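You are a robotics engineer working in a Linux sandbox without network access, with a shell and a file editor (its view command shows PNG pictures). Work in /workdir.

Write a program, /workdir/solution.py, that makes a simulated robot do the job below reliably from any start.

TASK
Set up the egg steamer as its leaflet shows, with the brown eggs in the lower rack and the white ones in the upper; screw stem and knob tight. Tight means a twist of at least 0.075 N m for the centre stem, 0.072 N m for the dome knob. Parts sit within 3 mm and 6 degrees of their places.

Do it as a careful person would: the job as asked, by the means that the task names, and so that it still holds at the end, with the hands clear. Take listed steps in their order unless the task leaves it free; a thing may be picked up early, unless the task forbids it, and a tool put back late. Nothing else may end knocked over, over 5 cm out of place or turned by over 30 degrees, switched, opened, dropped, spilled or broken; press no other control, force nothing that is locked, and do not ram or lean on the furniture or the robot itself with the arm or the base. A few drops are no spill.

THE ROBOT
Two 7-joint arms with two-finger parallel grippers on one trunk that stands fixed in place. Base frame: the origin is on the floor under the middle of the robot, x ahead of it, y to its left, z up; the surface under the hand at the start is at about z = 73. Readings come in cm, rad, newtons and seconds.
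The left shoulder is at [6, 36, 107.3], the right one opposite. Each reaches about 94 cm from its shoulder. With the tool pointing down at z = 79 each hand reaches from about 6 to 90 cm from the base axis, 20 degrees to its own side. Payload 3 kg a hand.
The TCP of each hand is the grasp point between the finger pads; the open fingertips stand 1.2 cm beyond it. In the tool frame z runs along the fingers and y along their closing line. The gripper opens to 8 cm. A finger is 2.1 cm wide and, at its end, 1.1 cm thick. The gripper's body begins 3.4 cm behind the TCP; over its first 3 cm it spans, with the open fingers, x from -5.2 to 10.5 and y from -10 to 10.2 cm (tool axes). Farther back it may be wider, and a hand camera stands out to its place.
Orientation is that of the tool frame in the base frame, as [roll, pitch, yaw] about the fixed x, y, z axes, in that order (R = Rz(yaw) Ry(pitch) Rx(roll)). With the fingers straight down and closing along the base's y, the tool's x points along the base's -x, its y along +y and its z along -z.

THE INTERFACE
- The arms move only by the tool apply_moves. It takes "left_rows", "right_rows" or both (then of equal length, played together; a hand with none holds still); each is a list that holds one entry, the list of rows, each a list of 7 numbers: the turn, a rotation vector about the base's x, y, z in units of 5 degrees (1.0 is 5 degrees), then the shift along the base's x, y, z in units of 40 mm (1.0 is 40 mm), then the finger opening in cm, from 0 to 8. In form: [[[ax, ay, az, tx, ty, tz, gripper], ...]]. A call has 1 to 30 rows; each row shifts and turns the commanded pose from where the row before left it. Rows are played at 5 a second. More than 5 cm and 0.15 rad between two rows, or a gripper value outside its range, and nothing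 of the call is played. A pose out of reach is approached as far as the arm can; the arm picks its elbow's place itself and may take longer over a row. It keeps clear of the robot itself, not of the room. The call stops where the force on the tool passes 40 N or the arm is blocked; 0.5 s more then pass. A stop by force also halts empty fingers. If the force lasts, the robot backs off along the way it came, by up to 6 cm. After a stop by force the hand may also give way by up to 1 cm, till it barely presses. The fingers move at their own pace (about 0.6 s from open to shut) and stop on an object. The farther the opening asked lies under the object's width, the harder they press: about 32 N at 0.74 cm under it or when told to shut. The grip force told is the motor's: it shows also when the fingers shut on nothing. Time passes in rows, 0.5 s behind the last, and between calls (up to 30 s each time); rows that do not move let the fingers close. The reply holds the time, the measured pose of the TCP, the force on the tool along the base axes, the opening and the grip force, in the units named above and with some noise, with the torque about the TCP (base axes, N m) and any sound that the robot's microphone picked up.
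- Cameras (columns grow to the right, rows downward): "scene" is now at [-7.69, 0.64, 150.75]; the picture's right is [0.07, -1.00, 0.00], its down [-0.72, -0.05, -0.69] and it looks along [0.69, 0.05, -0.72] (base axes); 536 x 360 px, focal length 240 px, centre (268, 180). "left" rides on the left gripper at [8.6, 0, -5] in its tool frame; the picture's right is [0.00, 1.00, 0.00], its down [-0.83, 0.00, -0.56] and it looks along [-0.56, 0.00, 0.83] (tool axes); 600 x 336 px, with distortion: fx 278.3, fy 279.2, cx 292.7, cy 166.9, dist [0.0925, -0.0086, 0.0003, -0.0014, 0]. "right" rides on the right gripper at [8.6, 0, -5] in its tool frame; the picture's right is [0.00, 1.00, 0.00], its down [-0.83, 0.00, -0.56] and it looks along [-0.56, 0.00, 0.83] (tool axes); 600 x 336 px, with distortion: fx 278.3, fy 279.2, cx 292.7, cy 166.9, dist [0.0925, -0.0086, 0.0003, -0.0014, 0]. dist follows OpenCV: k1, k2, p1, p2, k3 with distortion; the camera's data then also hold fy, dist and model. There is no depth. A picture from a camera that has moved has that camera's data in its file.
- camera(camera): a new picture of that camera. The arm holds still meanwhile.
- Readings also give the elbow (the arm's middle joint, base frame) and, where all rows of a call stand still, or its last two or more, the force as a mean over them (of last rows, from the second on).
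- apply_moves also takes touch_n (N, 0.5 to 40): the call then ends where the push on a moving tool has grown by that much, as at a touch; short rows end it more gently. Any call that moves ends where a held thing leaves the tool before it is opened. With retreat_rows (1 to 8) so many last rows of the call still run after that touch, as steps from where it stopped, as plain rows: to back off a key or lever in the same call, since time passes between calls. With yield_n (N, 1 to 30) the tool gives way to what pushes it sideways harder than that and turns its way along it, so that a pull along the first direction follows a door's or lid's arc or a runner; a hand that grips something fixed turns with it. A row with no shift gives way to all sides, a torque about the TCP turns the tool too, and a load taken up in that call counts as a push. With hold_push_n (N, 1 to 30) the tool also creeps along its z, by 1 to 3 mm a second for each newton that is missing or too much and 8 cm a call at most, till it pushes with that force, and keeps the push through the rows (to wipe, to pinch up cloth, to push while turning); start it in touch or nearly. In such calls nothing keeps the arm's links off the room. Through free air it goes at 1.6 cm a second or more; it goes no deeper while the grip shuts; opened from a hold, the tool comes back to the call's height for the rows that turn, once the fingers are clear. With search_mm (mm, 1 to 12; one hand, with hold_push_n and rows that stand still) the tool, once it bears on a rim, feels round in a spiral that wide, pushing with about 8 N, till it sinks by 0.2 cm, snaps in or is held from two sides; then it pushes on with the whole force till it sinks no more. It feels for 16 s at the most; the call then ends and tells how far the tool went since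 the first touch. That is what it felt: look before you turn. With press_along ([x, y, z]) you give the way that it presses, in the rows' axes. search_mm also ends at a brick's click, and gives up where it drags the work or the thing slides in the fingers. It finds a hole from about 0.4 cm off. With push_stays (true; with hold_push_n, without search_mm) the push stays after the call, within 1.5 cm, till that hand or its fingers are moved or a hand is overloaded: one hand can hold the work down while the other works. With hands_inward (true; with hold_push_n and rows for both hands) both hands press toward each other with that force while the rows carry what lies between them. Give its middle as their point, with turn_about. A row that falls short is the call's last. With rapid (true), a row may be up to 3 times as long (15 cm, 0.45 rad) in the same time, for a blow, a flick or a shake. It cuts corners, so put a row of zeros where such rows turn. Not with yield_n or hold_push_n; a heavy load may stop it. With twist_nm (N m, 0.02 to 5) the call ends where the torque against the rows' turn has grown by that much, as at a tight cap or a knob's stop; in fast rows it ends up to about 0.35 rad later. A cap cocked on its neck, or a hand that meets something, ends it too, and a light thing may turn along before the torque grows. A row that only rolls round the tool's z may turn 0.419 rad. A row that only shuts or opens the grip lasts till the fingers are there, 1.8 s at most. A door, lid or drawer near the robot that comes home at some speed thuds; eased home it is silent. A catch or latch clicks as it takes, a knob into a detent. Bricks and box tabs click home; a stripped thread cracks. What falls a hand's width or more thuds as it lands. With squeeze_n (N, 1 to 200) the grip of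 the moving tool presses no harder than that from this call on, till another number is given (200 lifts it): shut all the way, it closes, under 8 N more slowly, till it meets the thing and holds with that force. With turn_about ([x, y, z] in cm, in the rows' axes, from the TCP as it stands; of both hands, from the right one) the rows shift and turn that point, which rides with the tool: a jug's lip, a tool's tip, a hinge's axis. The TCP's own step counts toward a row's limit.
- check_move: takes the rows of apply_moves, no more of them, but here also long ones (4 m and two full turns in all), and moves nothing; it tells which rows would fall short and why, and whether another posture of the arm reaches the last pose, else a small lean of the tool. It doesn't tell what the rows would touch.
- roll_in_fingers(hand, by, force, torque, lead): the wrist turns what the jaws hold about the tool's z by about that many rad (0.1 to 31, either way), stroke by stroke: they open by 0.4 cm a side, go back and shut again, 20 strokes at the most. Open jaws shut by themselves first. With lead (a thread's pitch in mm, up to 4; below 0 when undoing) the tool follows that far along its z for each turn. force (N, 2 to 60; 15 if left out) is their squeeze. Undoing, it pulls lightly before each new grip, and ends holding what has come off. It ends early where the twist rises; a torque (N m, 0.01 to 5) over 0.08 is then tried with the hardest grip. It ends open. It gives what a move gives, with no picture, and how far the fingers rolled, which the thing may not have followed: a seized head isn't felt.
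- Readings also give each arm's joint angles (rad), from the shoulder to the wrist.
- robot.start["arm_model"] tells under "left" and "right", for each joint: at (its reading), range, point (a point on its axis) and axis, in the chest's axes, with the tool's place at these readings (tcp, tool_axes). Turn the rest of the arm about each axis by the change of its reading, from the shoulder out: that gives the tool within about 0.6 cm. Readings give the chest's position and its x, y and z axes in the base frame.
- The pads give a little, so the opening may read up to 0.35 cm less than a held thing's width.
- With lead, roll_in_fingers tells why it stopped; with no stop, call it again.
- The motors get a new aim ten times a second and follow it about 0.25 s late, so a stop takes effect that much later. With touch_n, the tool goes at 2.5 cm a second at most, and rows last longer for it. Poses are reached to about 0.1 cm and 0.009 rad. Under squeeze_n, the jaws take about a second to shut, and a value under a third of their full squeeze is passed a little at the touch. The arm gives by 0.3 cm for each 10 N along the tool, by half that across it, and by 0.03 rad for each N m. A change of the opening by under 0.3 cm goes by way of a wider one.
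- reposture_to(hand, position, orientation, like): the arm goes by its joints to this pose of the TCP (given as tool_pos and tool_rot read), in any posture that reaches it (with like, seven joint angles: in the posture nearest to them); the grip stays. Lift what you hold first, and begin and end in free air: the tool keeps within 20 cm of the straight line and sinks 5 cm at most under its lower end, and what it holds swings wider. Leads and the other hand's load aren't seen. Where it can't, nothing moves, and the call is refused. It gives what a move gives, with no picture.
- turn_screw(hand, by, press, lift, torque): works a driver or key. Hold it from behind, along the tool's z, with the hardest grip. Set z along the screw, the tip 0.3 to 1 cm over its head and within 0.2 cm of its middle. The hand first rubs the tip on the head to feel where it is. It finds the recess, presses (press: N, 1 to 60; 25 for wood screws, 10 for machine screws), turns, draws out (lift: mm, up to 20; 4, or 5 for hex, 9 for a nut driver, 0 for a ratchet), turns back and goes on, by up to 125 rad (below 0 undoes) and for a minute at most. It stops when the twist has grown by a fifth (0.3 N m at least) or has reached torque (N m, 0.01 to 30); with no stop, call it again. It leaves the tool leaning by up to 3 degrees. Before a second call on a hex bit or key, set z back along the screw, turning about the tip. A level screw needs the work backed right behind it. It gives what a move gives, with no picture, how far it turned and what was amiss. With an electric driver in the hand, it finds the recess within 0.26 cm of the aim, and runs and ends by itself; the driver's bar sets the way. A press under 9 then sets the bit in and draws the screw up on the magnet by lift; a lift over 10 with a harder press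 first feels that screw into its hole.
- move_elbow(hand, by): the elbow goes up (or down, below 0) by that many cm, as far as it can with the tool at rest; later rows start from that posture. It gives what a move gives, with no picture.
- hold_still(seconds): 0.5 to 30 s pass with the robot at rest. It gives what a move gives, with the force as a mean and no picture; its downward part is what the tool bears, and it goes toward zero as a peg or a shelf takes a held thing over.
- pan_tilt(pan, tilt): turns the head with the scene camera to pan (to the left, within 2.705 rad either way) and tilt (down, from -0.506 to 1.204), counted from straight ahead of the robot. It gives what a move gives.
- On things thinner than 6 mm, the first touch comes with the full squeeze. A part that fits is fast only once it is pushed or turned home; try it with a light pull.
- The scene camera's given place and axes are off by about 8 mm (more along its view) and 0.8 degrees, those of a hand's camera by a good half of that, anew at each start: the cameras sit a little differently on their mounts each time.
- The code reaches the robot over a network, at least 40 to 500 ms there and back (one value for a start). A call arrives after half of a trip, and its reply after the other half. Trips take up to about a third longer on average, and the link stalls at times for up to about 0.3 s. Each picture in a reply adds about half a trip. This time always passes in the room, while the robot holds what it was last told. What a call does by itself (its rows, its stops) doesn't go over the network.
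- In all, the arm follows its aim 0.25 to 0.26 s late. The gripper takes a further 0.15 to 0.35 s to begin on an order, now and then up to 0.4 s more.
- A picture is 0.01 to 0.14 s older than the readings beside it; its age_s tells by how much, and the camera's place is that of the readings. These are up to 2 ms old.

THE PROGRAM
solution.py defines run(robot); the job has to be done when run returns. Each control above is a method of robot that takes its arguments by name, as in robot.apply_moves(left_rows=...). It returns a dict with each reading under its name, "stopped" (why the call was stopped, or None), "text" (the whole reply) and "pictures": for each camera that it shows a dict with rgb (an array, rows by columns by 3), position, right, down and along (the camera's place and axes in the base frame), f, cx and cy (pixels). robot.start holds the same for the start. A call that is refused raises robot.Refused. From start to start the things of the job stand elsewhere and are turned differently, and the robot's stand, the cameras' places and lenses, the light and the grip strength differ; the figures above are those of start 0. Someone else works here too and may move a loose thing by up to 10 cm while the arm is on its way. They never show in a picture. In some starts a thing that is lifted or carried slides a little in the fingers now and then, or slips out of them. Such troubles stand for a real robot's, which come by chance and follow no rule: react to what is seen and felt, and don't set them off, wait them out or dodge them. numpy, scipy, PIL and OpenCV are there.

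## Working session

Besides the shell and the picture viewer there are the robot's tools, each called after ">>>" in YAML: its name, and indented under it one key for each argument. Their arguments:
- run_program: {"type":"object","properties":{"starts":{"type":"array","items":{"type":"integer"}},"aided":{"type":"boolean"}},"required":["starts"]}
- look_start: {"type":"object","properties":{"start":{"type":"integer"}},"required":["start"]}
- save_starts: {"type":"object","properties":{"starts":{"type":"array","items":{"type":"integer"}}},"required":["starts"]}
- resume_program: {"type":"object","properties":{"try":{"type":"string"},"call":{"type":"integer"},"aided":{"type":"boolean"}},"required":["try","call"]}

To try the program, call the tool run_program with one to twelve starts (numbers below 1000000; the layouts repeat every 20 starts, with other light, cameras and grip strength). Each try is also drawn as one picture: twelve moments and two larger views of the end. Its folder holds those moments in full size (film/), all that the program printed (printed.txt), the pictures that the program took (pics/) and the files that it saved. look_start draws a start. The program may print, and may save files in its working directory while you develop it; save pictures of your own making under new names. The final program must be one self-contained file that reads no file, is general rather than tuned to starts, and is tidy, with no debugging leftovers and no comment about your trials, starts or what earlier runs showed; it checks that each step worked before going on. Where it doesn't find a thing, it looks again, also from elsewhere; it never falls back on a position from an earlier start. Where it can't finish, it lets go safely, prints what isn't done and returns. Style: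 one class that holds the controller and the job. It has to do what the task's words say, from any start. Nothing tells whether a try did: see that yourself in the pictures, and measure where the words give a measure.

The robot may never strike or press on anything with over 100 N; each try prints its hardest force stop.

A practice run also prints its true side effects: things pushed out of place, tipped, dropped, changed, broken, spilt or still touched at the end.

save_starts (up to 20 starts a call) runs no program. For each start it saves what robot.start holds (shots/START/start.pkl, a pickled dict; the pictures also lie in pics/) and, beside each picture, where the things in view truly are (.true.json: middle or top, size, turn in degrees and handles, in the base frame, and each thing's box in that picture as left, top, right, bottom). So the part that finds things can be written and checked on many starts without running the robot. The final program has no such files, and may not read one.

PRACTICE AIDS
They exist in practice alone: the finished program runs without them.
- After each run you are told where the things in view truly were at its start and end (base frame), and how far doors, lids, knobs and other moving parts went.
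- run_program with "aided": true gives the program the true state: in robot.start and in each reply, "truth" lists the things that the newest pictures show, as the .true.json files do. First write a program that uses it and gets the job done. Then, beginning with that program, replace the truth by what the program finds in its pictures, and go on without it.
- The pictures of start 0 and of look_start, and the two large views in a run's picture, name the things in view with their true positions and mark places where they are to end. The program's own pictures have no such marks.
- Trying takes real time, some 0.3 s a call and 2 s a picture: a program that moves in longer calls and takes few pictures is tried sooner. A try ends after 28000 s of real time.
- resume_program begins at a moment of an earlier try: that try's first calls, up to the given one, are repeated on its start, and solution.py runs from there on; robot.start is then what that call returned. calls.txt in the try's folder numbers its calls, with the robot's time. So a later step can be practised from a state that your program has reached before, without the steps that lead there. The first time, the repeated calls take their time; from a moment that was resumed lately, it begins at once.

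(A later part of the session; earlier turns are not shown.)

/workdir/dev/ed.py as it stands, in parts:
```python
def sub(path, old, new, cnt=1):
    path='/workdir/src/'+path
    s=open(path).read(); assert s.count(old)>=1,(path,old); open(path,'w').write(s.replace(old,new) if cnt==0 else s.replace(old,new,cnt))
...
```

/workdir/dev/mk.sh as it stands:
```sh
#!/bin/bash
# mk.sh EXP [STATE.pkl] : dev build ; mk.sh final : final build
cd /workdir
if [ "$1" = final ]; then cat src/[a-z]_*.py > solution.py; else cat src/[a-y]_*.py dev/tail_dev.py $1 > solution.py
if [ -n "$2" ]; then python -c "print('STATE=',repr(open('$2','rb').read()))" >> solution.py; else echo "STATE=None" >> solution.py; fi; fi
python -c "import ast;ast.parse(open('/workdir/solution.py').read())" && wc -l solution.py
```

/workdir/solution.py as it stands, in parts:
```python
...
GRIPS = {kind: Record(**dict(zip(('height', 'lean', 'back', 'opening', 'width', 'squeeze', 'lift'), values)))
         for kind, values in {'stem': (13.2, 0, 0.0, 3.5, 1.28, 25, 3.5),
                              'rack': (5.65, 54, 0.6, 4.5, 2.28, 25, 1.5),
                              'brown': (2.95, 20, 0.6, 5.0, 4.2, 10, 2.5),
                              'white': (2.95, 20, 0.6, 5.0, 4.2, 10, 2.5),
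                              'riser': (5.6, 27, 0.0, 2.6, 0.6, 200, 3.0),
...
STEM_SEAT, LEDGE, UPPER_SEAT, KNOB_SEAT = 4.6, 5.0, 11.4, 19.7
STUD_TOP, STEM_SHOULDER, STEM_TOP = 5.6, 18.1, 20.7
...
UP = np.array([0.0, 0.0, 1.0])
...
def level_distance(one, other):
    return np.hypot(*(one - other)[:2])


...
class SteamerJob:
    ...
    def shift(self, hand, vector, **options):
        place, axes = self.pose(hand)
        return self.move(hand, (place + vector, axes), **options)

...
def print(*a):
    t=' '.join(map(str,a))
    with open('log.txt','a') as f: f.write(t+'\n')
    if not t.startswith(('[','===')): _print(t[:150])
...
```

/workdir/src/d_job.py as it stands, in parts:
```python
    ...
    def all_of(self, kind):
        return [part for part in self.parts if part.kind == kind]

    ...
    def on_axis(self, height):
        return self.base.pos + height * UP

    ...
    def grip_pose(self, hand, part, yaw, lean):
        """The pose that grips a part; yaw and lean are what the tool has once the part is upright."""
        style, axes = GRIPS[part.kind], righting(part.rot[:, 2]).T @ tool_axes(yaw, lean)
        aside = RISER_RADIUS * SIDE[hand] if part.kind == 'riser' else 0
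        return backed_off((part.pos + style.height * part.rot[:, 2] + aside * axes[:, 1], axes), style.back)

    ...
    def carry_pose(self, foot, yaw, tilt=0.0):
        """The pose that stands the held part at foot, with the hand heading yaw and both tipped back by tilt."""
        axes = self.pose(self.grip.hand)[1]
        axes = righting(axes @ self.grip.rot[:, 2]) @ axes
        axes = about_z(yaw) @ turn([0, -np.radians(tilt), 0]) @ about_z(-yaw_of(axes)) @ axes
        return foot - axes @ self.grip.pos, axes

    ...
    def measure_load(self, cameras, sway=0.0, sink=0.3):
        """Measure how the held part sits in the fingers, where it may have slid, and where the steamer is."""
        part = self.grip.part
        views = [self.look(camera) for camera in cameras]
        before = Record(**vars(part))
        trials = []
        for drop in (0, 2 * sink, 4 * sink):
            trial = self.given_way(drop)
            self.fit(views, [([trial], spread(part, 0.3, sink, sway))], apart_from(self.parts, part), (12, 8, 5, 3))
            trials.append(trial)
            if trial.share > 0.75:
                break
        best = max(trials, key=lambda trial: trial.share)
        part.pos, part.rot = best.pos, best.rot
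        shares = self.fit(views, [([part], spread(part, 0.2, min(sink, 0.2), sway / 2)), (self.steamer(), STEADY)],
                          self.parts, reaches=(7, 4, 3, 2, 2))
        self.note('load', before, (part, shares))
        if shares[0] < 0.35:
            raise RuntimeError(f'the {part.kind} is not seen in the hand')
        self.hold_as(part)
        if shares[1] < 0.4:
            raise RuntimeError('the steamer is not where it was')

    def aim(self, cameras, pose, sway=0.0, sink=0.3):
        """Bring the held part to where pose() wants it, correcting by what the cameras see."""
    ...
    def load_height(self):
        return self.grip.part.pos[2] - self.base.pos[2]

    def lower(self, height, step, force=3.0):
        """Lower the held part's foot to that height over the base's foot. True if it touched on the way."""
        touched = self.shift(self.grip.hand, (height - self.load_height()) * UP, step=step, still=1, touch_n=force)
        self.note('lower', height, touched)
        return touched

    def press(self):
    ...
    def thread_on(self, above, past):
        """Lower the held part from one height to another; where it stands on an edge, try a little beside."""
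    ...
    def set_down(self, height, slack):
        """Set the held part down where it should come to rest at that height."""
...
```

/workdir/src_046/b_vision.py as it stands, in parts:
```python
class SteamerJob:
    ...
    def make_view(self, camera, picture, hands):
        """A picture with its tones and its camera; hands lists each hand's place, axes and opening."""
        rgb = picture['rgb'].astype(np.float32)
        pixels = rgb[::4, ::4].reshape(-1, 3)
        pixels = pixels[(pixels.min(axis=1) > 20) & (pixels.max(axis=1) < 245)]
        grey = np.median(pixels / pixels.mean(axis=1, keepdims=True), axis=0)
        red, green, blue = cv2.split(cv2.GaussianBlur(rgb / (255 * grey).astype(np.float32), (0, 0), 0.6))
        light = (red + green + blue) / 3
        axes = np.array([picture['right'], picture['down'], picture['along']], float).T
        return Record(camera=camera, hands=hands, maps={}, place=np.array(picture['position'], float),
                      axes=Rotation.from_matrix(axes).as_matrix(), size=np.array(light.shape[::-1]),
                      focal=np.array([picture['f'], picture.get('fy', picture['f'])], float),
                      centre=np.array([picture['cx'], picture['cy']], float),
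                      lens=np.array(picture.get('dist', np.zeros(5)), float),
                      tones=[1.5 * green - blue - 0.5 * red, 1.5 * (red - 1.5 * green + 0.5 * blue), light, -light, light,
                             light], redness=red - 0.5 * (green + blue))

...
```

```bash
cd /workdir && tail -c +29001 src/d_job.py; cat src/z_run.py
```

```text
elease(cameras)

    def fit_dome(self):
        dome = self.assign('dome', self.base, UPPER_SEAT * UP)
        if dome.placed:
            return
        hand, yaw, cameras = self.handling(dome)
        entry = STEM_TOP - DOME_ROOF
        self.fetch(hand, dome, yaw)
        self.travel(hand, self.carry_pose(self.on_axis(STEM_TOP + 2.5), yaw))
        self.watch(OTHER[hand], 20)
        self.measure_load(cameras)
        self.move(hand, self.carry_pose(self.on_axis(entry + 3), yaw), step=1.5, still=2)
        self.aim(cameras, lambda: self.carry_pose(self.on_axis(entry + 0.7), yaw))
        self.thread_on(entry + 0.5, entry - 0.6)
        self.set_down(UPPER_SEAT, 0.4)
        self.release(cameras)

    def fit_knob(self):
        knob = self.assign('knob', self.base, KNOB_SEAT * UP)
        hand, yaw, cameras = self.handling(knob)
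        if knob.placed:
            self.reach_for(hand, knob, self.choose_grip(hand, knob, yaw)[1])
        else:
            self.fetch(hand, knob, yaw)
            yaw = -100 * SIDE[hand]  # lets the other camera see between the fingers
            self.travel(hand, self.carry_pose(self.on_axis(STEM_TOP + 2.5), yaw))
            self.move(hand, self.carry_pose(self.on_axis(STEM_TOP + 1.3), yaw), step=1.0)
            self.watch(OTHER[hand], 20)
            self.aim(cameras, lambda: self.carry_pose(self.on_axis(STEM_TOP + 0.5), yaw))
            self.set_down(KNOB_SEAT + THREADS['knob'].length, 0.6)
            self.start_thread()
        self.screw_home(hand, knob)

    # ------------------------------------------------------------------ the job

    def get_clear(self):
        """Take the hands, and what they hold, away from the parts."""
        for hand in SIDE:
            if self.grip and self.grip.hand == hand:
                self.lift()
            elif self.openings[hand] == 0 or self.clearance(self.pose(hand), self.width(hand), self.obstacles()) < 3:
                self.let_go(hand, self.openings[hand] or min(self.width(hand) + 1.5, 8))

    def recover(self):
        """After a setback, get clear and look again at whatever may have moved."""
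        self.get_clear()
        if not self.base:
            return
        if self.grip:
            if self.is_on_steamer(self.grip.part):
                self.watch(OTHER[self.grip.hand], 10)
                self.find_steamer([self.look(OTHER[self.grip.hand])])
            return
        part = self.doubted
        spot = self.spot if part is None else np.append(part.pos[:2], self.floor)
        at_seat = part is not None and level_distance(part.pos, seat_of(part)) < 1.5
        if part is not None and not at_seat:
            self.parts, self.doubted = apart_from(self.parts, part), None
        views = self.look_round(self.hand_for(spot), seat_of(part) if at_seat else spot)
        if level_distance(spot, self.base.pos) < 20:
            self.find_steamer(views)
        if at_seat and not self.inspect(views, part, THREADS[part.kind].length if part.kind in THREADS else 0.0):
            self.parts = apart_from(self.parts, part)
        self.doubted = None
        self.find_all_again(views, spot)

    def put_back(self):
        """Set the held part down where it was taken from."""
        hand, kind, (place, axes) = self.grip.hand, self.grip.part.kind, self.grip.source
        self.park(OTHER[hand])
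        self.travel(hand, (place + (GRIPS[kind].lift + 1) * UP, axes))
        self.move(hand, (place, axes), step=0.2, touch_n=4)
        self.let_go(hand, GRIPS[kind].opening)

    def wind_up(self):
        """End with the hands empty and clear of everything."""
        for _ in range(3):
            try:
                self.get_clear()
                if self.grip:
                    self.put_back()
                for hand in SIDE:
                    self.park(hand)
                return
            except (RuntimeError, self.robot.Refused) as setback:
                print(f'While clearing away: {setback}')

    def attempt(self, name, step):
        """Do a step, with a recovery and a new try after each setback. True once it has worked."""
        for tries in range(MOST_TRIES):
            try:
                if tries:
                    self.recover()
                step()
                return True
            except (RuntimeError, ValueError, self.robot.Refused) as setback:
                print(f'Setback at "{name}": {setback}')
                self.note('setback', 0, 0)
        return False

    def steps(self):
        return [('find the parts', self.survey),
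                ('screw the stem tight', self.fit_stem),
                ('see which way the base faces', self.orient_base),
                ('put the lower rack in', lambda: self.fit_rack(LEDGE)),
                ('put the brown eggs in', lambda: self.fill_rack('brown')),
                ('put the riser ring on', self.fit_riser),
                ('put the upper rack in', lambda: self.fit_rack(UPPER_SEAT)),
                ('put the white eggs in', lambda: self.fill_rack('white')),
                ('put the dome on', self.fit_dome),
                ('screw the knob tight', self.fit_knob)]

    def run(self):
        steps = self.steps()
        while steps and self.attempt(*steps[0]):
            steps.pop(0)
        self.wind_up()
        print('Not done: ' + '; '.join(name for name, _ in steps) if steps else 'The steamer is set up.')

    def note(self, *_):
        pass


def run(robot):
    SteamerJob(robot).run()
```

```bash
cd /workdir && ls runs | tail -30; cat dev/tail_dev.py; cat dev/f1.py; tail -30 runs/047_start53/log.txt
```

```text
037_start30
038_start30
039_start26
039_start30
039_start34
039_start36
040_start30
040_start34
041_start38
041_start39
042_start40
042_start41
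042_start42
042_start43
042_start44
042_start45
043_start43
044_start43
045_start46
045_start47
046_start48
046_start49
046_start50
046_start51
047_start52
047_start53
047_start54
047_start55
047_start56
047_start57


import pickle, time, os
KIND={'steamer base':'base','egg rack':'rack','brown egg':'brown','white egg':'white','riser ring':'riser','steamer dome':'dome','centre stem':'stem','dome knob':'knob'}
def r2(x,n=2): return np.round(np.array(x,float),n).tolist()
_print=print
def print(*a):
    t=' '.join(map(str,a))
    with open('log.txt','a') as f: f.write(t+'\n')
    if not t.startswith(('[','===')): _print(t[:150])
class Dev(SteamerJob):
    n=0; ncall=0; save=True; truth={}; hard=0
    def call(self, control, **a):
        r=super().call(control, **a); self.ncall+=1
        for h in SIDE:
            if h+'_rows' in a: self.lasthand=h
        if control=='camera':
            self.n+=1
            if r.get('truth'): self.truth=r['truth']
            keep={k:v for k,v in self.readings.items() if k not in('pictures','truth','arm_model')}
            if self.save: pickle.dump(dict(pic=r['pictures'][a['camera']],camera=a['camera'],truth=r.get('truth'),last=keep,mounts=self.mounts,parts=[dict(vars(p)) for p in self.parts],floor=self.floor),open(f'v{self.n:03d}.pkl','wb'))
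        else:
            ex=[x for x in r['text'].split('\n') if not x.startswith(('left_','right_','chest','head','clock')) and 'joints allow' not in x and 'as much as was asked' not in x and 'amount asked' not in x and 'stops so far' not in x]
            if ex: print('   !',self.ncall,control,[x[:200] for x in ex])
        return r
    def true(self,p):
        T=[t for t in self.truth if KIND.get(t['name'])==p.kind]
        if not T: return ''
        c=p.pos+p.rot[:,2]*{'base':2.85,'rack':3.2,'riser':3.55,'dome':4.15,'stem':8.05,'knob':1.0}.get(p.kind,2.8)
        t=min(T,key=lambda t:np.linalg.norm(t['centre']-c))
        return f"err{r2(c-t['centre'],1)} T(tilt {t['tilt']} yaw {t['yaw']+90:.0f} foot {t['foot_top_z'][0]})"
    def note(self,tag,a,b):
        h=self.grip.hand if self.grip else self.lasthand if hasattr(self,'lasthand') else 'left'; self.lasthand=h
        head=f"[{self.ncall} v{self.n} t{self.readings['clock']:.0f}] {tag}"
        def st(p): return 'tilt %.1f yaw %.0f sh %.2f/%d'%(tilt_of(p.rot),yaw_of(p.rot),p.share,p.sighted)
        if tag=='there': print(head,b.kind,'d',r2(b.pos-a.pos),st(b),self.true(a))
        elif tag=='load': print(head,b[0].kind,'d',r2(b[0].pos-a.pos),st(b[0]),self.true(b[0]),'| base',r2(self.base.pos),'%.2f'%b[1][1])
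        elif tag in('inspect','found'): print(head,b.kind,b.placed,r2(a),st(b),self.true(b),'| base',r2(self.base.pos),self.true(self.base))
        elif tag=='setback': self.mark('setback%d'%self.ncall)
        else:
            R=self.readings
            print(head,None if a is None else r2(a,3),b,'h %.2f'%self.load_height() if self.grip else '','p',R[h+'_tool_pos'],'yaw %.0f'%yaw_of(self.pose(h)[1]),'F',R[h+'_force'],'Mz',R[h+'_moment'][2],'w',R[h+'_width'],R[h+'_finger_force'])
    def mark(self,name):
        print(f'=== {name} done at call {self.ncall} t {self.readings["clock"]} cpu {time.process_time():.0f} q',r2(self.readings['left_joint angles'],1),r2(self.readings['right_joint angles'],1))
        d={k:v for k,v in vars(self).items() if k not in('robot','truth')}
        d['readings']={k:v for k,v in d['readings'].items() if k not in('pictures','truth')}
        pickle.dump(d,open(f'state_{name}.pkl','wb'))
def begin(robot):
    if STATE is None: return Dev(robot)
    j=Dev.__new__(Dev); j.__dict__.update(pickle.loads(STATE)); j.robot=robot; j.readings.update(robot.start); return j
NAMES='survey stem orient rack1 brown riser rack2 white dome knob'.split()
def go(j,upto=99):
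    for k,(name,step) in enumerate(j.steps()):
        if k<getattr(j,'next',0) or k>upto: continue
        if not j.attempt(name,step):
            print('GAVE UP',name); break
        j.next=k+1; j.mark(NAMES[k])
    j.wind_up(); print('END',getattr(j,'next',0))
def run(robot):
    go(begin(robot))
_wind_up=Dev.wind_up
def wind_up(self):
    if self.truth:
        print('FINAL',{t['name'][-4:]:t['yaw']+90 for t in self.truth if t['name'] in('dome knob','steamer base','centre stem')})
    _wind_up(self)
Dev.wind_up=wind_up
=== dome done at call 400 t 731.6 cpu 93 q [0.7, 0.6, -0.3, 1.5, 0.2, 1.1, -0.1] [0.5, -0.0, -0.2, 2.1, 0.4, 0.8, -1.1]
[402 v73 t738] there knob d [0.05, 0.03, -0.04] tilt 0.0 yaw 0 sh 0.61/72 err[0.0, -0.0, 0.1] T(tilt 0 yaw 0 foot 74.2)
[405 v73 t744] took 0.0 knob  p [59.05, 19.45, 75.82] yaw -30 F [-0.1, -0.3, -0.2] Mz -0.01 w 3.14 16.0
[411 v75 t753] load knob d [0.02, -0.05, -0.07] tilt 0.0 yaw -70 sh 0.71/70 err[0.0, -0.1, 0.0] T(tilt 0 yaw -70 foot 96.3) | base [69.13, 4.51, 74.32] 0.61
[415 v75 t760] lower 19.7 True h 20.57 p [69.28, 4.58, 96.53] yaw -100 F [-0.3, 0.2, 0.4] Mz -0.04 w 3.14 16.1
[416 v75 t762] press 0.0 0 h 20.57 p [69.27, 4.57, 96.53] yaw -100 F [-0.5, 0.3, 3.3] Mz 0.0 w 3.14 16.0
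[419 v75 t767] first 0.0 0 h 20.57 p [69.24, 4.59, 96.53] yaw -222 F [0.6, -0.3, 3.8] Mz -0.04 w 3.17 6.0
[421 v75 t770] pull 20.569 0 h 21.03 p [69.29, 4.63, 96.99] yaw -221 F [0.5, 0.1, -0.6] Mz -0.02 w 3.12 15.7
Setback at "screw the knob tight": the thread of the knob has not taken
=== setback422 done at call 422 t 772.8 cpu 96 q [0.6, 0.6, -0.2, 1.5, 0.1, 1.1, -0.2] [0.5, -0.0, -0.2, 2.1, 0.4, 0.8, -1.1]
[430 v78 t782] load knob d [0.01, 0.02, 0.02] tilt 0.2 yaw -70 sh 0.75/69 err[0.1, -0.1, -0.0] T(tilt 0 yaw -70 foot 96.3) | base [69.13, 4.51, 74.32] 0.63
[434 v78 t789] lower 19.7 True h 20.56 p [69.17, 4.61, 96.51] yaw -100 F [0.4, 0.1, -0.7] Mz -0.01 w 3.12 15.5
[435 v78 t791] press 0.0 0 h 20.55 p [69.14, 4.64, 96.5] yaw -100 F [-0.5, 0.2, 4.3] Mz 0.06 w 3.12 14.9
[438 v78 t796] first 0.0 0 h 20.18 p [68.98, 4.57, 96.13] yaw -222 F [-2.3, -1.9, 0.9] Mz -0.02 w 3.14 5.7
[440 v78 t799] pull 20.185 0 h 20.18 p [68.96, 4.58, 96.13] yaw -223 F [0.6, -3.4, -0.2] Mz 0.03 w 3.11 15.1
[448 v80 t812] stroke 235.216 False  p [69.0, 4.52, 96.09] yaw -218 F [-3.5, 0.0, 1.2] Mz -0.02 w 3.15 6.1
[455 v80 t824] stroke 241.691 False  p [68.99, 4.54, 96.04] yaw -219 F [-3.6, 0.6, 1.6] Mz 0.0 w 3.0 7.6
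[459 v80 t834] stroke 240.889 False  p [68.99, 4.54, 95.89] yaw -220 F [-4.8, -1.0, 2.4] Mz 0.02 w 3.16 5.9
[466 v80 t846] stroke 242.206 False  p [69.02, 4.53, 96.0] yaw -221 F [-2.6, -0.7, 2.3] Mz -0.04 w 3.15 7.4
[472 v80 t858] stroke 241.175 False  p [69.0, 4.55, 95.81] yaw -222 F [-1.8, -3.4, 1.0] Mz -0.02 w 3.04 4.2
[479 v80 t870] stroke 241.519 False  p [69.02, 4.53, 95.74] yaw -223 F [-0.5, -0.5, 2.2] Mz 0.0 w 3.1 5.2
[486 v80 t882] stroke 240.602 False  p [69.08, 4.49, 95.7] yaw -223 F [-2.8, 0.3, 0.3] Mz 0.0 w 3.14 4.9
[493 v80 t894] stroke 240.889 False  p [69.03, 4.5, 95.67] yaw -224 F [-1.1, 3.5, 2.4] Mz -0.01 w 3.02 6.8
[500 v80 t906] stroke 240.087 True  p [69.0, 4.54, 95.53] yaw -207 F [-1.6, -2.0, -0.1] Mz 0.01 w 3.12 5.2
[507 v80 t916] least 0.0 True  p [69.09, 4.54, 95.65] yaw 28 F [0.5, 0.5, 1.7] Mz -0.04 w 3.12 15.9
[512 v80 t928] most 0.0 0  p [69.12, 4.5, 95.55] yaw -1 F [0.2, -0.1, 0.9] Mz -0.14 w 3.13 15.7
[519 v82 t935] inspect knob True [-0.02, -0.07, -0.16] tilt 0.0 yaw -0 sh 0.93/98 err[0.1, -0.0, -0.0] T(tilt 0 yaw 145 foot 93.9) | base [69.14, 4.52, 74.33] err[0.1, 0.0, 0.2] T(tilt 0 yaw 0 foot 74.2)
=== knob done at call 519 t 934.7 cpu 102 q [0.4, 0.5, 0.1, 1.4, -0.1, 1.2, -0.0] [0.5, -0.0, -0.1, 2.1, 0.4, 0.8, -1.1]
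FINAL {'base': 0.0, 'stem': 0.0, 'knob': 145.0}
END 10
```

```bash
cd /workdir && for r in runs/04[1267]_*; do echo $r $(awk '/=== dome done/{f=1} f&&/ (press|first) /{print $4,$8,"p",$10,$11}' $r/log.txt | head -6 | tr '\n' '|'); done; echo; for r in runs/04[1267]_*; do echo $r $(grep 'load knob' $r/log.txt | sed 's/.*err/err/' | tr '\n' '|' | cut -c1-200); done
```

```text
runs/041_start38
runs/041_start39
runs/042_start40 press 20.12 p [68.98, 4.53,|press 20.15 p [69.0, 4.53,|first 20.07 p [68.99, 4.53,|
runs/042_start41 press 20.19 p [68.98, 4.56,|press 20.22 p [68.98, 4.55,|first 20.10 p [68.93, 4.53,|
runs/042_start42 press 20.19 p [69.03, 4.53,|press 20.23 p [69.05, 4.5,|first 20.14 p [69.02, 4.51,|
runs/042_start43 press 20.29 p [69.14, 4.51,|press 20.29 p [69.09, 4.56,|first 20.17 p [69.02, 4.55,|
runs/042_start44 press 20.27 p [69.04, 4.46,|press 20.29 p [69.02, 4.5,|first 20.17 p [69.0, 4.5,|
runs/042_start45 press 20.19 p [69.4, 4.8,|press 20.22 p [69.37, 4.8,|first 20.11 p [69.37, 4.81,|
runs/046_start48 press 20.94 p [69.29, 4.34,|press 20.94 p [69.28, 4.37,|press 20.94 p [69.3, 4.34,|press 20.96 p [69.34, 4.44,|press 20.96 p [69.35, 4.43,|press 20.96 p [69.32, 4.42,|
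runs/046_start49 press 20.24 p [68.91, 4.54,|first 20.19 p [68.98, 4.54,|
runs/046_start50 press 20.19 p [69.1, 4.52,|first 20.14 p [69.02, 4.57,|
runs/046_start51 press 20.28 p [69.01, 4.51,|first 20.18 p [69.04, 4.51,|
runs/047_start52 press 20.23 p [69.0, 4.53,|first 20.18 p [68.99, 4.54,|
runs/047_start53 press 20.57 p [69.27, 4.57,|first 20.57 p [69.24, 4.59,|press 20.55 p [69.14, 4.64,|first 20.18 p [68.98, 4.57,|
runs/047_start54 press 20.17 p [69.01, 4.5,|first 20.13 p [68.99, 4.51,|
runs/047_start55 press 20.21 p [69.13, 3.43,|first 20.18 p [69.13, 3.37,|
runs/047_start56 press 20.24 p [69.03, 4.56,|first 20.21 p [69.04, 4.47,|
runs/047_start57 press 20.20 p [69.01, 4.48,|first 20.17 p [68.95, 4.56,|

runs/041_start38
runs/041_start39
runs/042_start40 err[0.1, 0.0, -0.0] T(tilt 0 yaw -8 foot 96.4) | base [69.08, 4.59, 74.35] 0.71|
runs/042_start41 err[-0.0, 0.1, 0.1] T(tilt 0 yaw 0 foot 96.3) | base [69.0, 4.56, 74.35] 0.67|
runs/042_start42 err[0.0, -0.0, 0.0] T(tilt 0 yaw 0 foot 96.2) | base [69.03, 4.5, 74.29] 0.69|
runs/042_start43 err[0.0, -0.0, 0.2] T(tilt 0 yaw 0 foot 96.2) | base [69.14, 4.48, 74.36] 0.73|
runs/042_start44 err[0.1, 0.1, 0.1] T(tilt 0 yaw 0 foot 96.3) | base [69.02, 4.56, 74.32] 0.64|
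runs/042_start45 err[-0.0, 0.0, -0.0] T(tilt 1 yaw -1 foot 96.2) | base [69.36, 4.8, 74.33] 0.66|
runs/046_start48 err[-0.3, 0.1, 0.4] T(tilt 0 yaw 0 foot 96.1) | base [69.0, 4.51, 74.34] 0.62|err[-0.3, 0.1, 0.4] T(tilt 0 yaw 0 foot 95.2) | base [68.97, 4.52, 74.35] 0.64|err[-0.3, 0.2, 0.4] T(tilt 0 yaw 0 foot 96.
runs/046_start49 err[0.0, 0.0, 0.0] T(tilt 0 yaw 0 foot 96.3) | base [68.97, 4.54, 74.28] 0.58|
runs/046_start50 err[0.0, 0.0, 0.1] T(tilt 0 yaw 0 foot 96.1) | base [69.01, 4.54, 74.37] 0.68|
runs/046_start51 err[0.1, 0.1, 0.0] T(tilt 0 yaw 0 foot 96.3) | base [69.13, 4.53, 74.3] 0.66|
runs/047_start52 err[0.0, -0.0, 0.1] T(tilt 1 yaw -70 foot 96.2) | base [68.96, 4.54, 74.34] 0.65|
runs/047_start53 err[0.0, -0.1, 0.0] T(tilt 0 yaw -70 foot 96.3) | base [69.13, 4.51, 74.32] 0.61|err[0.1, -0.1, -0.0] T(tilt 0 yaw -70 foot 96.3) | base [69.13, 4.51, 74.32] 0.63|
runs/047_start54 err[-0.0, -0.0, 0.0] T(tilt 0 yaw -70 foot 96.4) | base [69.0, 4.52, 74.35] 0.69|
runs/047_start55 err[0.1, -0.0, 0.0] T(tilt 0 yaw -70 foot 96.2) | base [69.19, 3.44, 74.31] 0.65|
runs/047_start56 err[0.0, -0.0, 0.0] T(tilt 0 yaw -71 foot 96.2) | base [68.98, 4.42, 74.27] 0.68|
runs/047_start57 err[0.1, -0.0, -0.0] T(tilt 0 yaw -70 foot 96.3) | base [69.09, 4.51, 74.26] 0.69|
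```

```bash
cd /workdir && cat dev/ed.py && python - <<'E'
exec(open('dev/ed.py').read())
sub('src/d_job.py', """            self.aim(cameras, lambda: self.carry_pose(self.on_axis(STEM_TOP + 0.5), yaw))
            self.set_down(KNOB_SEAT""", """            self.aim(cameras, lambda: self.carry_pose(self.on_axis(STEM_TOP + 0.5), yaw))
            self.thread_on(STEM_TOP + 0.3, STEM_TOP - 0.26)
            self.set_down(KNOB_SEAT""")
E
rm -rf src_dev; cp -r src src_dev
python - <<'E'
import re
exec(open('/workdir/dev/ed.py').read())
f='/workdir/src/d_job.py'
sub(f, "        before = Record(**vars(part))\n", "")
sub(f, """        touched = self.shift(self.grip.hand, (height - self.load_height()) * UP, step=step, still=1, touch_n=force)
        self.note('lower', height, touched)
        return touched
""", """        return self.shift(self.grip.hand, (height - self.load_height()) * UP, step=step, still=1, touch_n=force)
""")
sub(f, """
    def note(self, *_):
        pass
""", "")
s=open(f).read()
s=re.sub(r"(?m)^ *self\.note\(.*\n","",s)
open(f,'w').write(s)
E
dev/mk.sh final; grep -n "note" solution.py; awk 'length>120{print FILENAME":"FNR": "$0}' src/*; python -m pyflakes solution.py 2>&1 | head; tail -22 solution.py
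```

```text
def sub(path, old, new, cnt=1):
    path='/workdir/src/'+path
    s=open(path).read(); assert s.count(old)>=1,(path,old); open(path,'w').write(s.replace(old,new) if cnt==0 else s.replace(old,new,cnt))
def between(path, a, b, new):
    path='/workdir/src/'+path
    s=open(path).read(); i=s.index(a); k=s.index(b,i) if b else len(s); open(path,'w').write(s[:i]+new+s[k:])
1455 solution.py
858:        self.note('there', part, trial)
894:                self.note('found', part.pos, part)
904:            self.note('yaw', facing, 0)
967:        self.note('took', 0, part.kind)
1027:        self.note('load', before, (part, shares))
1051:        self.note('lower', height, touched)
1057:        self.note('press', 0, 0)
1116:        self.note('found', egg.pos, egg)
1145:        self.note('inspect', error, part)
1185:        self.note('first', 0, 0)
1189:        self.note('pull', height, 0)
1206:        self.note('least', 0, tight)
1209:            self.note('most', 0, 0)
1219:            self.note('stroke', sweep, stopped)
1324:        self.note('tilt', tilt, 0)
1428:                self.note('setback', 0, 0)
1450:    def note(self, *_):
src/b_vision.py:36:                       tones=[1.5 * green - blue - 0.5 * red, 1.5 * (red - 1.5 * green + 0.5 * blue), light, -light, light,
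src/d_job.py:137:         poses = {change: self.grip_pose(hand, part, yaw + change, GRIPS[part.kind].lean) for change in range(-60, 61, 5)}
src/d_job.py:310:         cup = min((cup for cup in self.all_of('cup') if all(level_distance(cup.pos, other.pos) > 3 for other in others)),
python3.13: No module named pyflakes
                ('see which way the base faces', self.orient_base),
                ('put the lower rack in', lambda: self.fit_rack(LEDGE)),
                ('put the brown eggs in', lambda: self.fill_rack('brown')),
                ('put the riser ring on', self.fit_riser),
                ('put the upper rack in', lambda: self.fit_rack(UPPER_SEAT)),
                ('put the white eggs in', lambda: self.fill_rack('white')),
                ('put the dome on', self.fit_dome),
                ('screw the knob tight', self.fit_knob)]

    def run(self):
        steps = self.steps()
        while steps and self.attempt(*steps[0]):
            steps.pop(0)
        self.wind_up()
        print('Not done: ' + '; '.join(name for name, _ in steps) if steps else 'The steamer is set up.')

    def note(self, *_):
        pass


def run(robot):
    SteamerJob(robot).run()Traceback (most recent call last):
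  File "<stdin>", line 2, in <module>
  File "<string>", line 3, in sub
FileNotFoundError: [Errno 2] No such file or directory: '/workdir/src/src/d_job.py'
Traceback (most recent call last):
  File "<stdin>", line 4, in <module>
  File "<string>", line 3, in sub
FileNotFoundError: [Errno 2] No such file or directory: '/workdir/src//workdir/src/d_job.py'
```

```bash
cd /workdir && python - <<'E'
exec(open('dev/ed.py').read())
sub('d_job.py', """            self.aim(cameras, lambda: self.carry_pose(self.on_axis(STEM_TOP + 0.5), yaw))
            self.set_down(KNOB_SEAT""", """            self.aim(cameras, lambda: self.carry_pose(self.on_axis(STEM_TOP + 0.5), yaw))
            self.thread_on(STEM_TOP + 0.3, STEM_TOP - 0.26)
            self.set_down(KNOB_SEAT""")
sub('b_vision.py', """        axes = np.array([picture['right'], picture['down'], picture['along']], float).T
""", """        tones = [1.5 * green - blue - 0.5 * red, 1.5 * (red - 1.5 * green + 0.5 * blue), light, -light, light, light]
        axes = np.array([picture['right'], picture['down'], picture['along']], float).T
""")
sub('b_vision.py', """                      tones=[1.5 * green - blue - 0.5 * red, 1.5 * (red - 1.5 * green + 0.5 * blue), light, -light, light,
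                             light], redness=red - 0.5 * (green + blue))
""", """                      tones=tones, redness=red - 0.5 * (green + blue))
""")
sub('d_job.py', """        poses = {change: self.grip_pose(hand, part, yaw + change, GRIPS[part.kind].lean) for change in range(-60, 61, 5)}
""", """        lean = GRIPS[part.kind].lean
        poses = {change: self.grip_pose(hand, part, yaw + change, lean) for change in range(-60, 61, 5)}
""")
sub('d_job.py', """        cup = min((cup for cup in self.all_of('cup') if all(level_distance(cup.pos, other.pos) > 3 for other in others)),
                  key=lambda cup: level_distance(cup.pos, egg.pos))
""", """        empty = [cup for cup in self.all_of('cup') if all(level_distance(cup.pos, other.pos) > 3 for other in others)]
        cup = min(empty, key=lambda cup: level_distance(cup.pos, egg.pos))
""")
E
rm -rf src_dev; cp -r src src_dev
python - <<'E'
import re
exec(open('/workdir/dev/ed.py').read())
f='d_job.py'
sub(f, "        before = Record(**vars(part))\n", "")
sub(f, """        touched = self.shift(self.grip.hand, (height - self.load_height()) * UP, step=step, still=1, touch_n=force)
        self.note('lower', height, touched)
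        return touched
""", """        return self.shift(self.grip.hand, (height - self.load_height()) * UP, step=step, still=1, touch_n=force)
""")
sub(f, """
    def note(self, *_):
        pass
""", "")
p='/workdir/src/'+f
s=open(p).read()
s=re.sub(r"(?m)^ *self\.note\(.*\n","",s)
open(p,'w').write(s)
E
dev/mk.sh final; grep -n "note" solution.py; awk 'length>120{print FILENAME":"FNR": "$0}' src/*; tail -12 solution.py
python - <<'E'
# unused names check
import ast,re
s=open('/workdir/solution.py').read(); t=ast.parse(s)
names=[n.name for n in ast.walk(t) if isinstance(n,ast.FunctionDef)]
for n in t.body:
    if isinstance(n,ast.Assign):
        names+=[x.id for tt in n.targets for x in ast.walk(tt) if isinstance(x,ast.Name)]
    if isinstance(n,(ast.Import,ast.ImportFrom)): names+=[a.asname or a.name for a in n.names]
print([n for n in names if len(re.findall(r'\b'+n+r'\b',s))<2])
for f in ast.walk(t):
    if isinstance(f,ast.FunctionDef):
        st={x.id for x in ast.walk(f) if isinstance(x,ast.Name) and isinstance(x.ctx,ast.Store)}|{a.arg for a in f.args.args}
        ld={x.id for x in ast.walk(f) if isinstance(x,ast.Name) and isinstance(x.ctx,ast.Load)}
        if st-ld-{'_','self'}: print(f.name,st-ld)
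E
```

```text
1436 solution.py
                ('screw the knob tight', self.fit_knob)]

    def run(self):
        steps = self.steps()
        while steps and self.attempt(*steps[0]):
            steps.pop(0)
        self.wind_up()
        print('Not done: ' + '; '.join(name for name, _ in steps) if steps else 'The steamer is set up.')


def run(robot):
    SteamerJob(robot).run()
['__init__']
```

>>> run_program:
  starts: [58,59,60,61,62,63]

```text
start 58: the program ran to its end; ended at 916 s after 498 calls; force stops 0; side effects: none; picture: runs/048_start58/film.png
truly, at the start (base frame, cm): steamer base middle [69.0, 4.5, 77.0], turned -90.0 degrees; egg rack middle [72.4, -28.3, 77.4], turned -90.0 degrees; brown egg middle [53.5, -8.9, 77.4], turned -90.0 degrees; brown egg middle [60.5, -8.9, 77.4], turned -90.0 degrees; brown egg middle [67.5, -8.9, 77.4], turned -90.0 degrees; brown egg middle [74.5, -8.9, 77.4], turned -90.0 degrees; egg rack middle [55.6, -28.3, 77.4], turned -90.0 degrees; white egg middle [53.5, -15.7, 77.4], turned -90.0 degrees; white egg middle [60.5, -15.7, 77.4], turned -90.0 degrees; white egg middle [67.5, -15.7, 77.4], turned -90.0 degrees; white egg middle [74.5, -15.7, 77.4], turned -90.0 degrees; riser ring middle [72.6, 36.0, 77.7], turned -90.0 degrees; steamer dome middle [55.4, 36.0, 78.3], turned -90.0 degrees; centre stem middle [70.0, 19.5, 82.5], turned -90.0 degrees; dome knob middle [59.0, 19.5, 75.2], turned -90.0 degrees; stem holder middle [70.0, 19.5, 75.6], turned -90.0 degrees
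truly, at the end (base frame, cm): steamer base middle [69.0, 4.5, 77.0], turned -90.0 degrees; egg rack middle [69.0, 4.6, 88.8], turned -91.0 degrees; brown egg middle [72.0, 7.4, 80.9], turned -160.0 degrees; brown egg middle [66.0, 7.5, 80.9], turned -91.0 degrees; brown egg middle [71.9, 1.4, 80.9], turned -54.0 degrees; brown egg middle [65.9, 1.5, 80.9], turned -117.0 degrees; egg rack middle [69.0, 4.5, 82.4], turned -91.0 degrees; white egg middle [72.0, 7.5, 87.3], turned -160.0 degrees; white egg middle [66.1, 7.6, 87.3], turned -85.0 degrees; white egg middle [72.0, 1.5, 87.3], turned -22.0 degrees; white egg middle [66.0, 1.6, 87.3], turned -91.0 degrees; riser ring middle [69.1, 4.5, 82.7], turned -60.0 degrees; steamer dome middle [69.0, 4.4, 89.7], turned -90.0 degrees; dome knob middle [69.0, 4.5, 94.9], turned 165.0 degrees; mill top nut middle [75.0, -51.3, 73.8], turned -90.0 degrees; pepper mill head middle [79.5, -45.2, 74.7], turned -90.0 degrees
The steamer is set up.

start 59: the program ran to its end; ended at 920 s after 513 calls; force stops 0; side effects: none; picture: runs/048_start59/film.png
truly, at the start (base frame, cm): steamer base middle [69.0, 4.5, 77.0], turned -90.0 degrees; egg rack middle [72.4, -28.3, 77.4], turned -90.0 degrees; brown egg middle [53.5, -8.9, 77.4], turned -90.0 degrees; brown egg middle [60.5, -8.9, 77.4], turned -90.0 degrees; brown egg middle [67.5, -8.9, 77.4], turned -90.0 degrees; brown egg middle [74.5, -8.9, 77.4], turned -90.0 degrees; egg rack middle [55.6, -28.3, 77.4], turned -90.0 degrees; white egg middle [53.5, -15.7, 77.4], turned -90.0 degrees; white egg middle [60.5, -15.7, 77.4], turned -90.0 degrees; white egg middle [67.5, -15.7, 77.4], turned -90.0 degrees; white egg middle [74.5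, -15.7, 77.4], turned -90.0 degrees; riser ring middle [72.6, 36.0, 77.7], turned -90.0 degrees; steamer dome middle [55.4, 36.0, 78.3], turned -90.0 degrees; centre stem middle [70.0, 19.5, 82.5], turned -90.0 degrees; dome knob middle [59.0, 19.5, 75.2], turned -90.0 degrees; stem holder middle [70.0, 19.5, 75.6], turned -90.0 degrees
truly, at the end (base frame, cm): steamer base middle [69.0, 4.4, 77.0], turned -90.0 degrees; egg rack middle [69.0, 4.5, 88.8], turned -90.0 degrees; brown egg middle [72.0, 7.4, 80.9], turned -159.0 degrees; brown egg middle [66.0, 7.4, 80.9], turned -105.0 degrees; brown egg middle [72.0, 1.4, 80.9], turned -55.0 degrees; brown egg middle [66.0, 1.4, 80.9], turned -116.0 degrees; egg rack middle [69.0, 4.4, 82.4], turned -90.0 degrees; white egg middle [72.0, 7.5, 87.3], turned -159.0 degrees; white egg middle [66.0, 7.5, 87.3], turned -88.0 degrees; white egg middle [72.0, 1.5, 87.3], turned -21.0 degrees; white egg middle [66.0, 1.5, 87.3], turned -91.0 degrees; riser ring middle [68.9, 4.4, 82.7], turned -61.0 degrees; steamer dome middle [68.9, 4.5, 89.7], turned -90.0 degrees; dome knob middle [69.0, 4.4, 94.9], turned 156.0 degrees; mill top nut middle [75.0, -51.3, 73.8], turned -90.0 degrees; pepper mill head middle [79.5, -45.2, 74.7], turned -90.0 degrees
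The steamer is set up.

start 60: the program ran to its end; ended at 1017 s after 551 calls; force stops 0; side effects: none; picture: runs/048_start60/film.png
truly, at the start (base frame, cm): steamer base middle [69.0, 4.5, 77.0], turned -90.0 degrees; egg rack middle [72.4, -28.3, 77.4], turned -90.0 degrees; brown egg middle [53.5, -8.9, 77.4], turned -90.0 degrees; brown egg middle [60.5, -8.9, 77.4], turned -90.0 degrees; brown egg middle [67.5, -8.9, 77.4], turned -90.0 degrees; brown egg middle [74.5, -8.9, 77.4], turned -90.0 degrees; egg rack middle [55.6, -28.3, 77.4], turned -90.0 degrees; white egg middle [53.5, -15.7, 77.4], turned -90.0 degrees; white egg middle [60.5, -15.7, 77.4], turned -90.0 degrees; white egg middle [67.5, -15.7, 77.4], turned -90.0 degrees; white egg middle [74.5, -15.7, 77.4], turned -90.0 degrees; riser ring middle [72.6, 36.0, 77.7], turned -90.0 degrees; steamer dome middle [55.4, 36.0, 78.3], turned -90.0 degrees; centre stem middle [70.0, 19.5, 82.5], turned -90.0 degrees; dome knob middle [59.0, 19.5, 75.2], turned -90.0 degrees; stem holder middle [70.0, 19.5, 75.6], turned -90.0 degrees
truly, at the end (base frame, cm): steamer base middle [69.0, 4.5, 77.0], turned -90.0 degrees; egg rack middle [69.1, 4.6, 88.8], turned -91.0 degrees; brown egg middle [72.1, 7.5, 80.9], turned -160.0 degrees; brown egg middle [66.0, 1.6, 80.9], turned -137.0 degrees; brown egg middle [66.1, 7.6, 80.9], turned -100.0 degrees; brown egg middle [72.0, 1.5, 80.9], turned -46.0 degrees; egg rack middle [69.1, 4.6, 82.4], turned -91.0 degrees; white egg middle [72.1, 7.5, 87.3], turned -160.0 degrees; white egg middle [66.1, 7.6, 87.3], turned -88.0 degrees; white egg middle [72.0, 1.5, 87.3], turned -22.0 degrees; white egg middle [66.0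, 1.6, 87.3], turned -88.0 degrees; riser ring middle [69.0, 4.4, 82.7], turned -61.0 degrees; steamer dome middle [69.1, 4.5, 89.7], turned -90.0 degrees; dome knob middle [69.0, 4.5, 94.9], turned 148.0 degrees; mill top nut middle [75.0, -51.3, 73.8], turned -90.0 degrees; pepper mill head middle [79.5, -45.2, 74.7], turned -90.0 degrees
Setback at "put the brown eggs in": the brown has left the fingers
The steamer is set up.

start 61: the program ran to its end; ended at 955 s after 502 calls; force stops 0; side effects: none; picture: runs/048_start61/film.png
truly, at the start (base frame, cm): steamer base middle [69.0, 4.5, 77.0], turned -90.0 degrees; egg rack middle [72.4, -28.3, 77.4], turned -90.0 degrees; brown egg middle [53.5, -8.9, 77.4], turned -90.0 degrees; brown egg middle [60.5, -8.9, 77.4], turned -90.0 degrees; brown egg middle [67.5, -8.9, 77.4], turned -90.0 degrees; brown egg middle [74.5, -8.9, 77.4], turned -90.0 degrees; egg rack middle [55.6, -28.3, 77.4], turned -90.0 degrees; white egg middle [53.5, -15.7, 77.4], turned -90.0 degrees; white egg middle [60.5, -15.7, 77.4], turned -90.0 degrees; white egg middle [67.5, -15.7, 77.4], turned -90.0 degrees; white egg middle [74.5, -15.7, 77.4], turned -90.0 degrees; riser ring middle [72.6, 36.0, 77.7], turned -90.0 degrees; steamer dome middle [55.4, 36.0, 78.3], turned -90.0 degrees; centre stem middle [70.0, 19.5, 82.5], turned -90.0 degrees; dome knob middle [59.0, 19.5, 75.2], turned -90.0 degrees; pulp egg holder middle [64.0, -12.3, 75.1], turned -90.0 degrees
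truly, at the end (base frame, cm): steamer base middle [69.0, 4.5, 77.0], turned -90.0 degrees; egg rack middle [69.0, 4.5, 88.8], turned -90.0 degrees; brown egg middle [72.0, 7.5, 80.9], turned -157.0 degrees; brown egg middle [65.9, 7.4, 80.9], turned -92.0 degrees; brown egg middle [72.0, 1.4, 80.9], turned -56.0 degrees; brown egg middle [66.0, 1.4, 80.9], turned -127.0 degrees; egg rack middle [69.0, 4.4, 82.4], turned -89.0 degrees; white egg middle [72.0, 7.5, 87.3], turned -154.0 degrees; white egg middle [66.0, 7.5, 87.3], turned -94.0 degrees; white egg middle [71.9, 1.5, 87.3], turned -16.0 degrees; white egg middle [66.0, 1.5, 87.3], turned -94.0 degrees; riser ring middle [69.1, 4.5, 82.7], turned -59.0 degrees; steamer dome middle [69.1, 4.4, 89.7], turned -90.0 degrees; dome knob middle [69.0, 4.5, 94.9], turned 150.0 degrees; mill top nut middle [75.0, -51.3, 73.8], turned -90.0 degrees; pepper mill head middle [79.5, -45.2, 74.7], turned -90.0 degrees
The steamer is set up.

start 62: the program ran to its end; ended at 888 s after 495 calls; force stops 0; side effects: none; picture: runs/048_start62/film.png
truly, at the start (base frame, cm): steamer base middle [69.0, 4.5, 77.0], turned -90.0 degrees; egg rack middle [72.4, -28.3, 77.4], turned -90.0 degrees; brown egg middle [53.5, -8.9, 77.4], turned -90.0 degrees; brown egg middle [60.5, -8.9, 77.4], turned -90.0 degrees; brown egg middle [67.5, -8.9, 77.4], turned -90.0 degrees; brown egg middle [74.5, -8.9, 77.4], turned -90.0 degrees; egg rack middle [55.6, -28.3, 77.4], turned -90.0 degrees; white egg middle [53.5, -15.7, 77.4], turned -90.0 degrees; white egg middle [60.5, -15.7, 77.4], turned -90.0 degrees; white egg middle [67.5, -15.7, 77.4], turned -90.0 degrees; white egg middle [74.5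, -15.7, 77.4], turned -90.0 degrees; riser ring middle [72.6, 36.0, 77.7], turned -90.0 degrees; steamer dome middle [55.4, 36.0, 78.3], turned -90.0 degrees; centre stem middle [70.0, 19.5, 82.5], turned -90.0 degrees; dome knob middle [59.0, 19.5, 75.2], turned -90.0 degrees; stem holder middle [70.0, 19.5, 75.6], turned -90.0 degrees
truly, at the end (base frame, cm): steamer base middle [69.0, 4.5, 77.0], turned -90.0 degrees; egg rack middle [69.0, 4.5, 88.8], turned -91.0 degrees; brown egg middle [72.1, 7.4, 80.9], turned -160.0 degrees; brown egg middle [66.1, 7.6, 80.9], turned -90.0 degrees; brown egg middle [72.0, 1.4, 80.9], turned -55.0 degrees; brown egg middle [65.9, 1.6, 80.9], turned -118.0 degrees; egg rack middle [69.0, 4.5, 82.4], turned -91.0 degrees; white egg middle [72.1, 7.5, 87.3], turned -160.0 degrees; white egg middle [66.1, 7.5, 87.3], turned -92.0 degrees; white egg middle [72.0, 1.5, 87.3], turned -20.0 degrees; white egg middle [66.0, 1.6, 87.3], turned -91.0 degrees; riser ring middle [69.0, 4.5, 82.7], turned -62.0 degrees; steamer dome middle [68.9, 4.5, 89.7], turned -90.0 degrees; dome knob middle [69.0, 4.5, 94.9], turned 141.0 degrees; mill top nut middle [75.0, -51.3, 73.8], turned -90.0 degrees; pepper mill head middle [79.5, -45.2, 74.7], turned -90.0 degrees
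The steamer is set up.

start 63: the program ran to its end; ended at 1005 s after 538 calls; force stops 0; side effects: none; picture: runs/048_start63/film.png
truly, at the start (base frame, cm): steamer base middle [69.0, 4.5, 77.0], turned -90.0 degrees; egg rack middle [72.4, -28.3, 77.4], turned -90.0 degrees; brown egg middle [53.5, -8.9, 77.4], turned -90.0 degrees; brown egg middle [60.5, -8.9, 77.4], turned -90.0 degrees; brown egg middle [67.5, -8.9, 77.4], turned -90.0 degrees; brown egg middle [74.5, -8.9, 77.4], turned -90.0 degrees; egg rack middle [55.6, -28.3, 77.4], turned -90.0 degrees; white egg middle [53.5, -15.7, 77.4], turned -90.0 degrees; white egg middle [60.5, -15.7, 77.4], turned -90.0 degrees; white egg middle [67.5, -15.7, 77.4], turned -90.0 degrees; white egg middle [74.5, -15.7, 77.4], turned -90.0 degrees; riser ring middle [72.6, 36.0, 77.7], turned -90.0 degrees; steamer dome middle [55.4, 36.0, 78.3], turned -90.0 degrees; centre stem middle [70.0, 19.5, 82.5], turned -90.0 degrees; dome knob middle [59.0, 19.5, 75.2], turned -90.0 degrees; stem holder middle [70.0, 19.5, 75.6], turned -90.0 degrees
truly, at the end (base frame, cm): steamer base middle [69.0, 4.5, 77.0], turned -90.0 degrees; egg rack middle [69.0, 4.5, 88.8], turned -88.0 degrees; brown egg middle [71.9, 7.5, 80.9], turned -159.0 degrees; brown egg middle [65.9, 7.4, 80.9], turned -104.0 degrees; brown egg middle [72.0, 1.5, 80.9], turned -56.0 degrees; brown egg middle [66.0, 1.4, 80.9], turned -116.0 degrees; egg rack middle [68.9, 4.4, 82.4], turned -89.0 degrees; white egg middle [71.9, 7.6, 87.3], turned -157.0 degrees; white egg middle [65.9, 7.4, 87.3], turned -86.0 degrees; white egg middle [72.1, 1.6, 87.3], turned -19.0 degrees; white egg middle [66.1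, 1.4, 87.3], turned -90.0 degrees; riser ring middle [69.0, 4.5, 82.7], turned -63.0 degrees; steamer dome middle [68.9, 4.5, 89.7], turned -90.0 degrees; dome knob middle [69.0, 4.5, 94.9], turned 158.0 degrees; mill top nut middle [75.0, -51.3, 73.8], turned -90.0 degrees; pepper mill head middle [79.5, -45.2, 74.7], turned -90.0 degrees
Setback at "put the white eggs in": the white does not sit well
Setback at "put the white eggs in": the white does not sit well
The steamer is set up.
```

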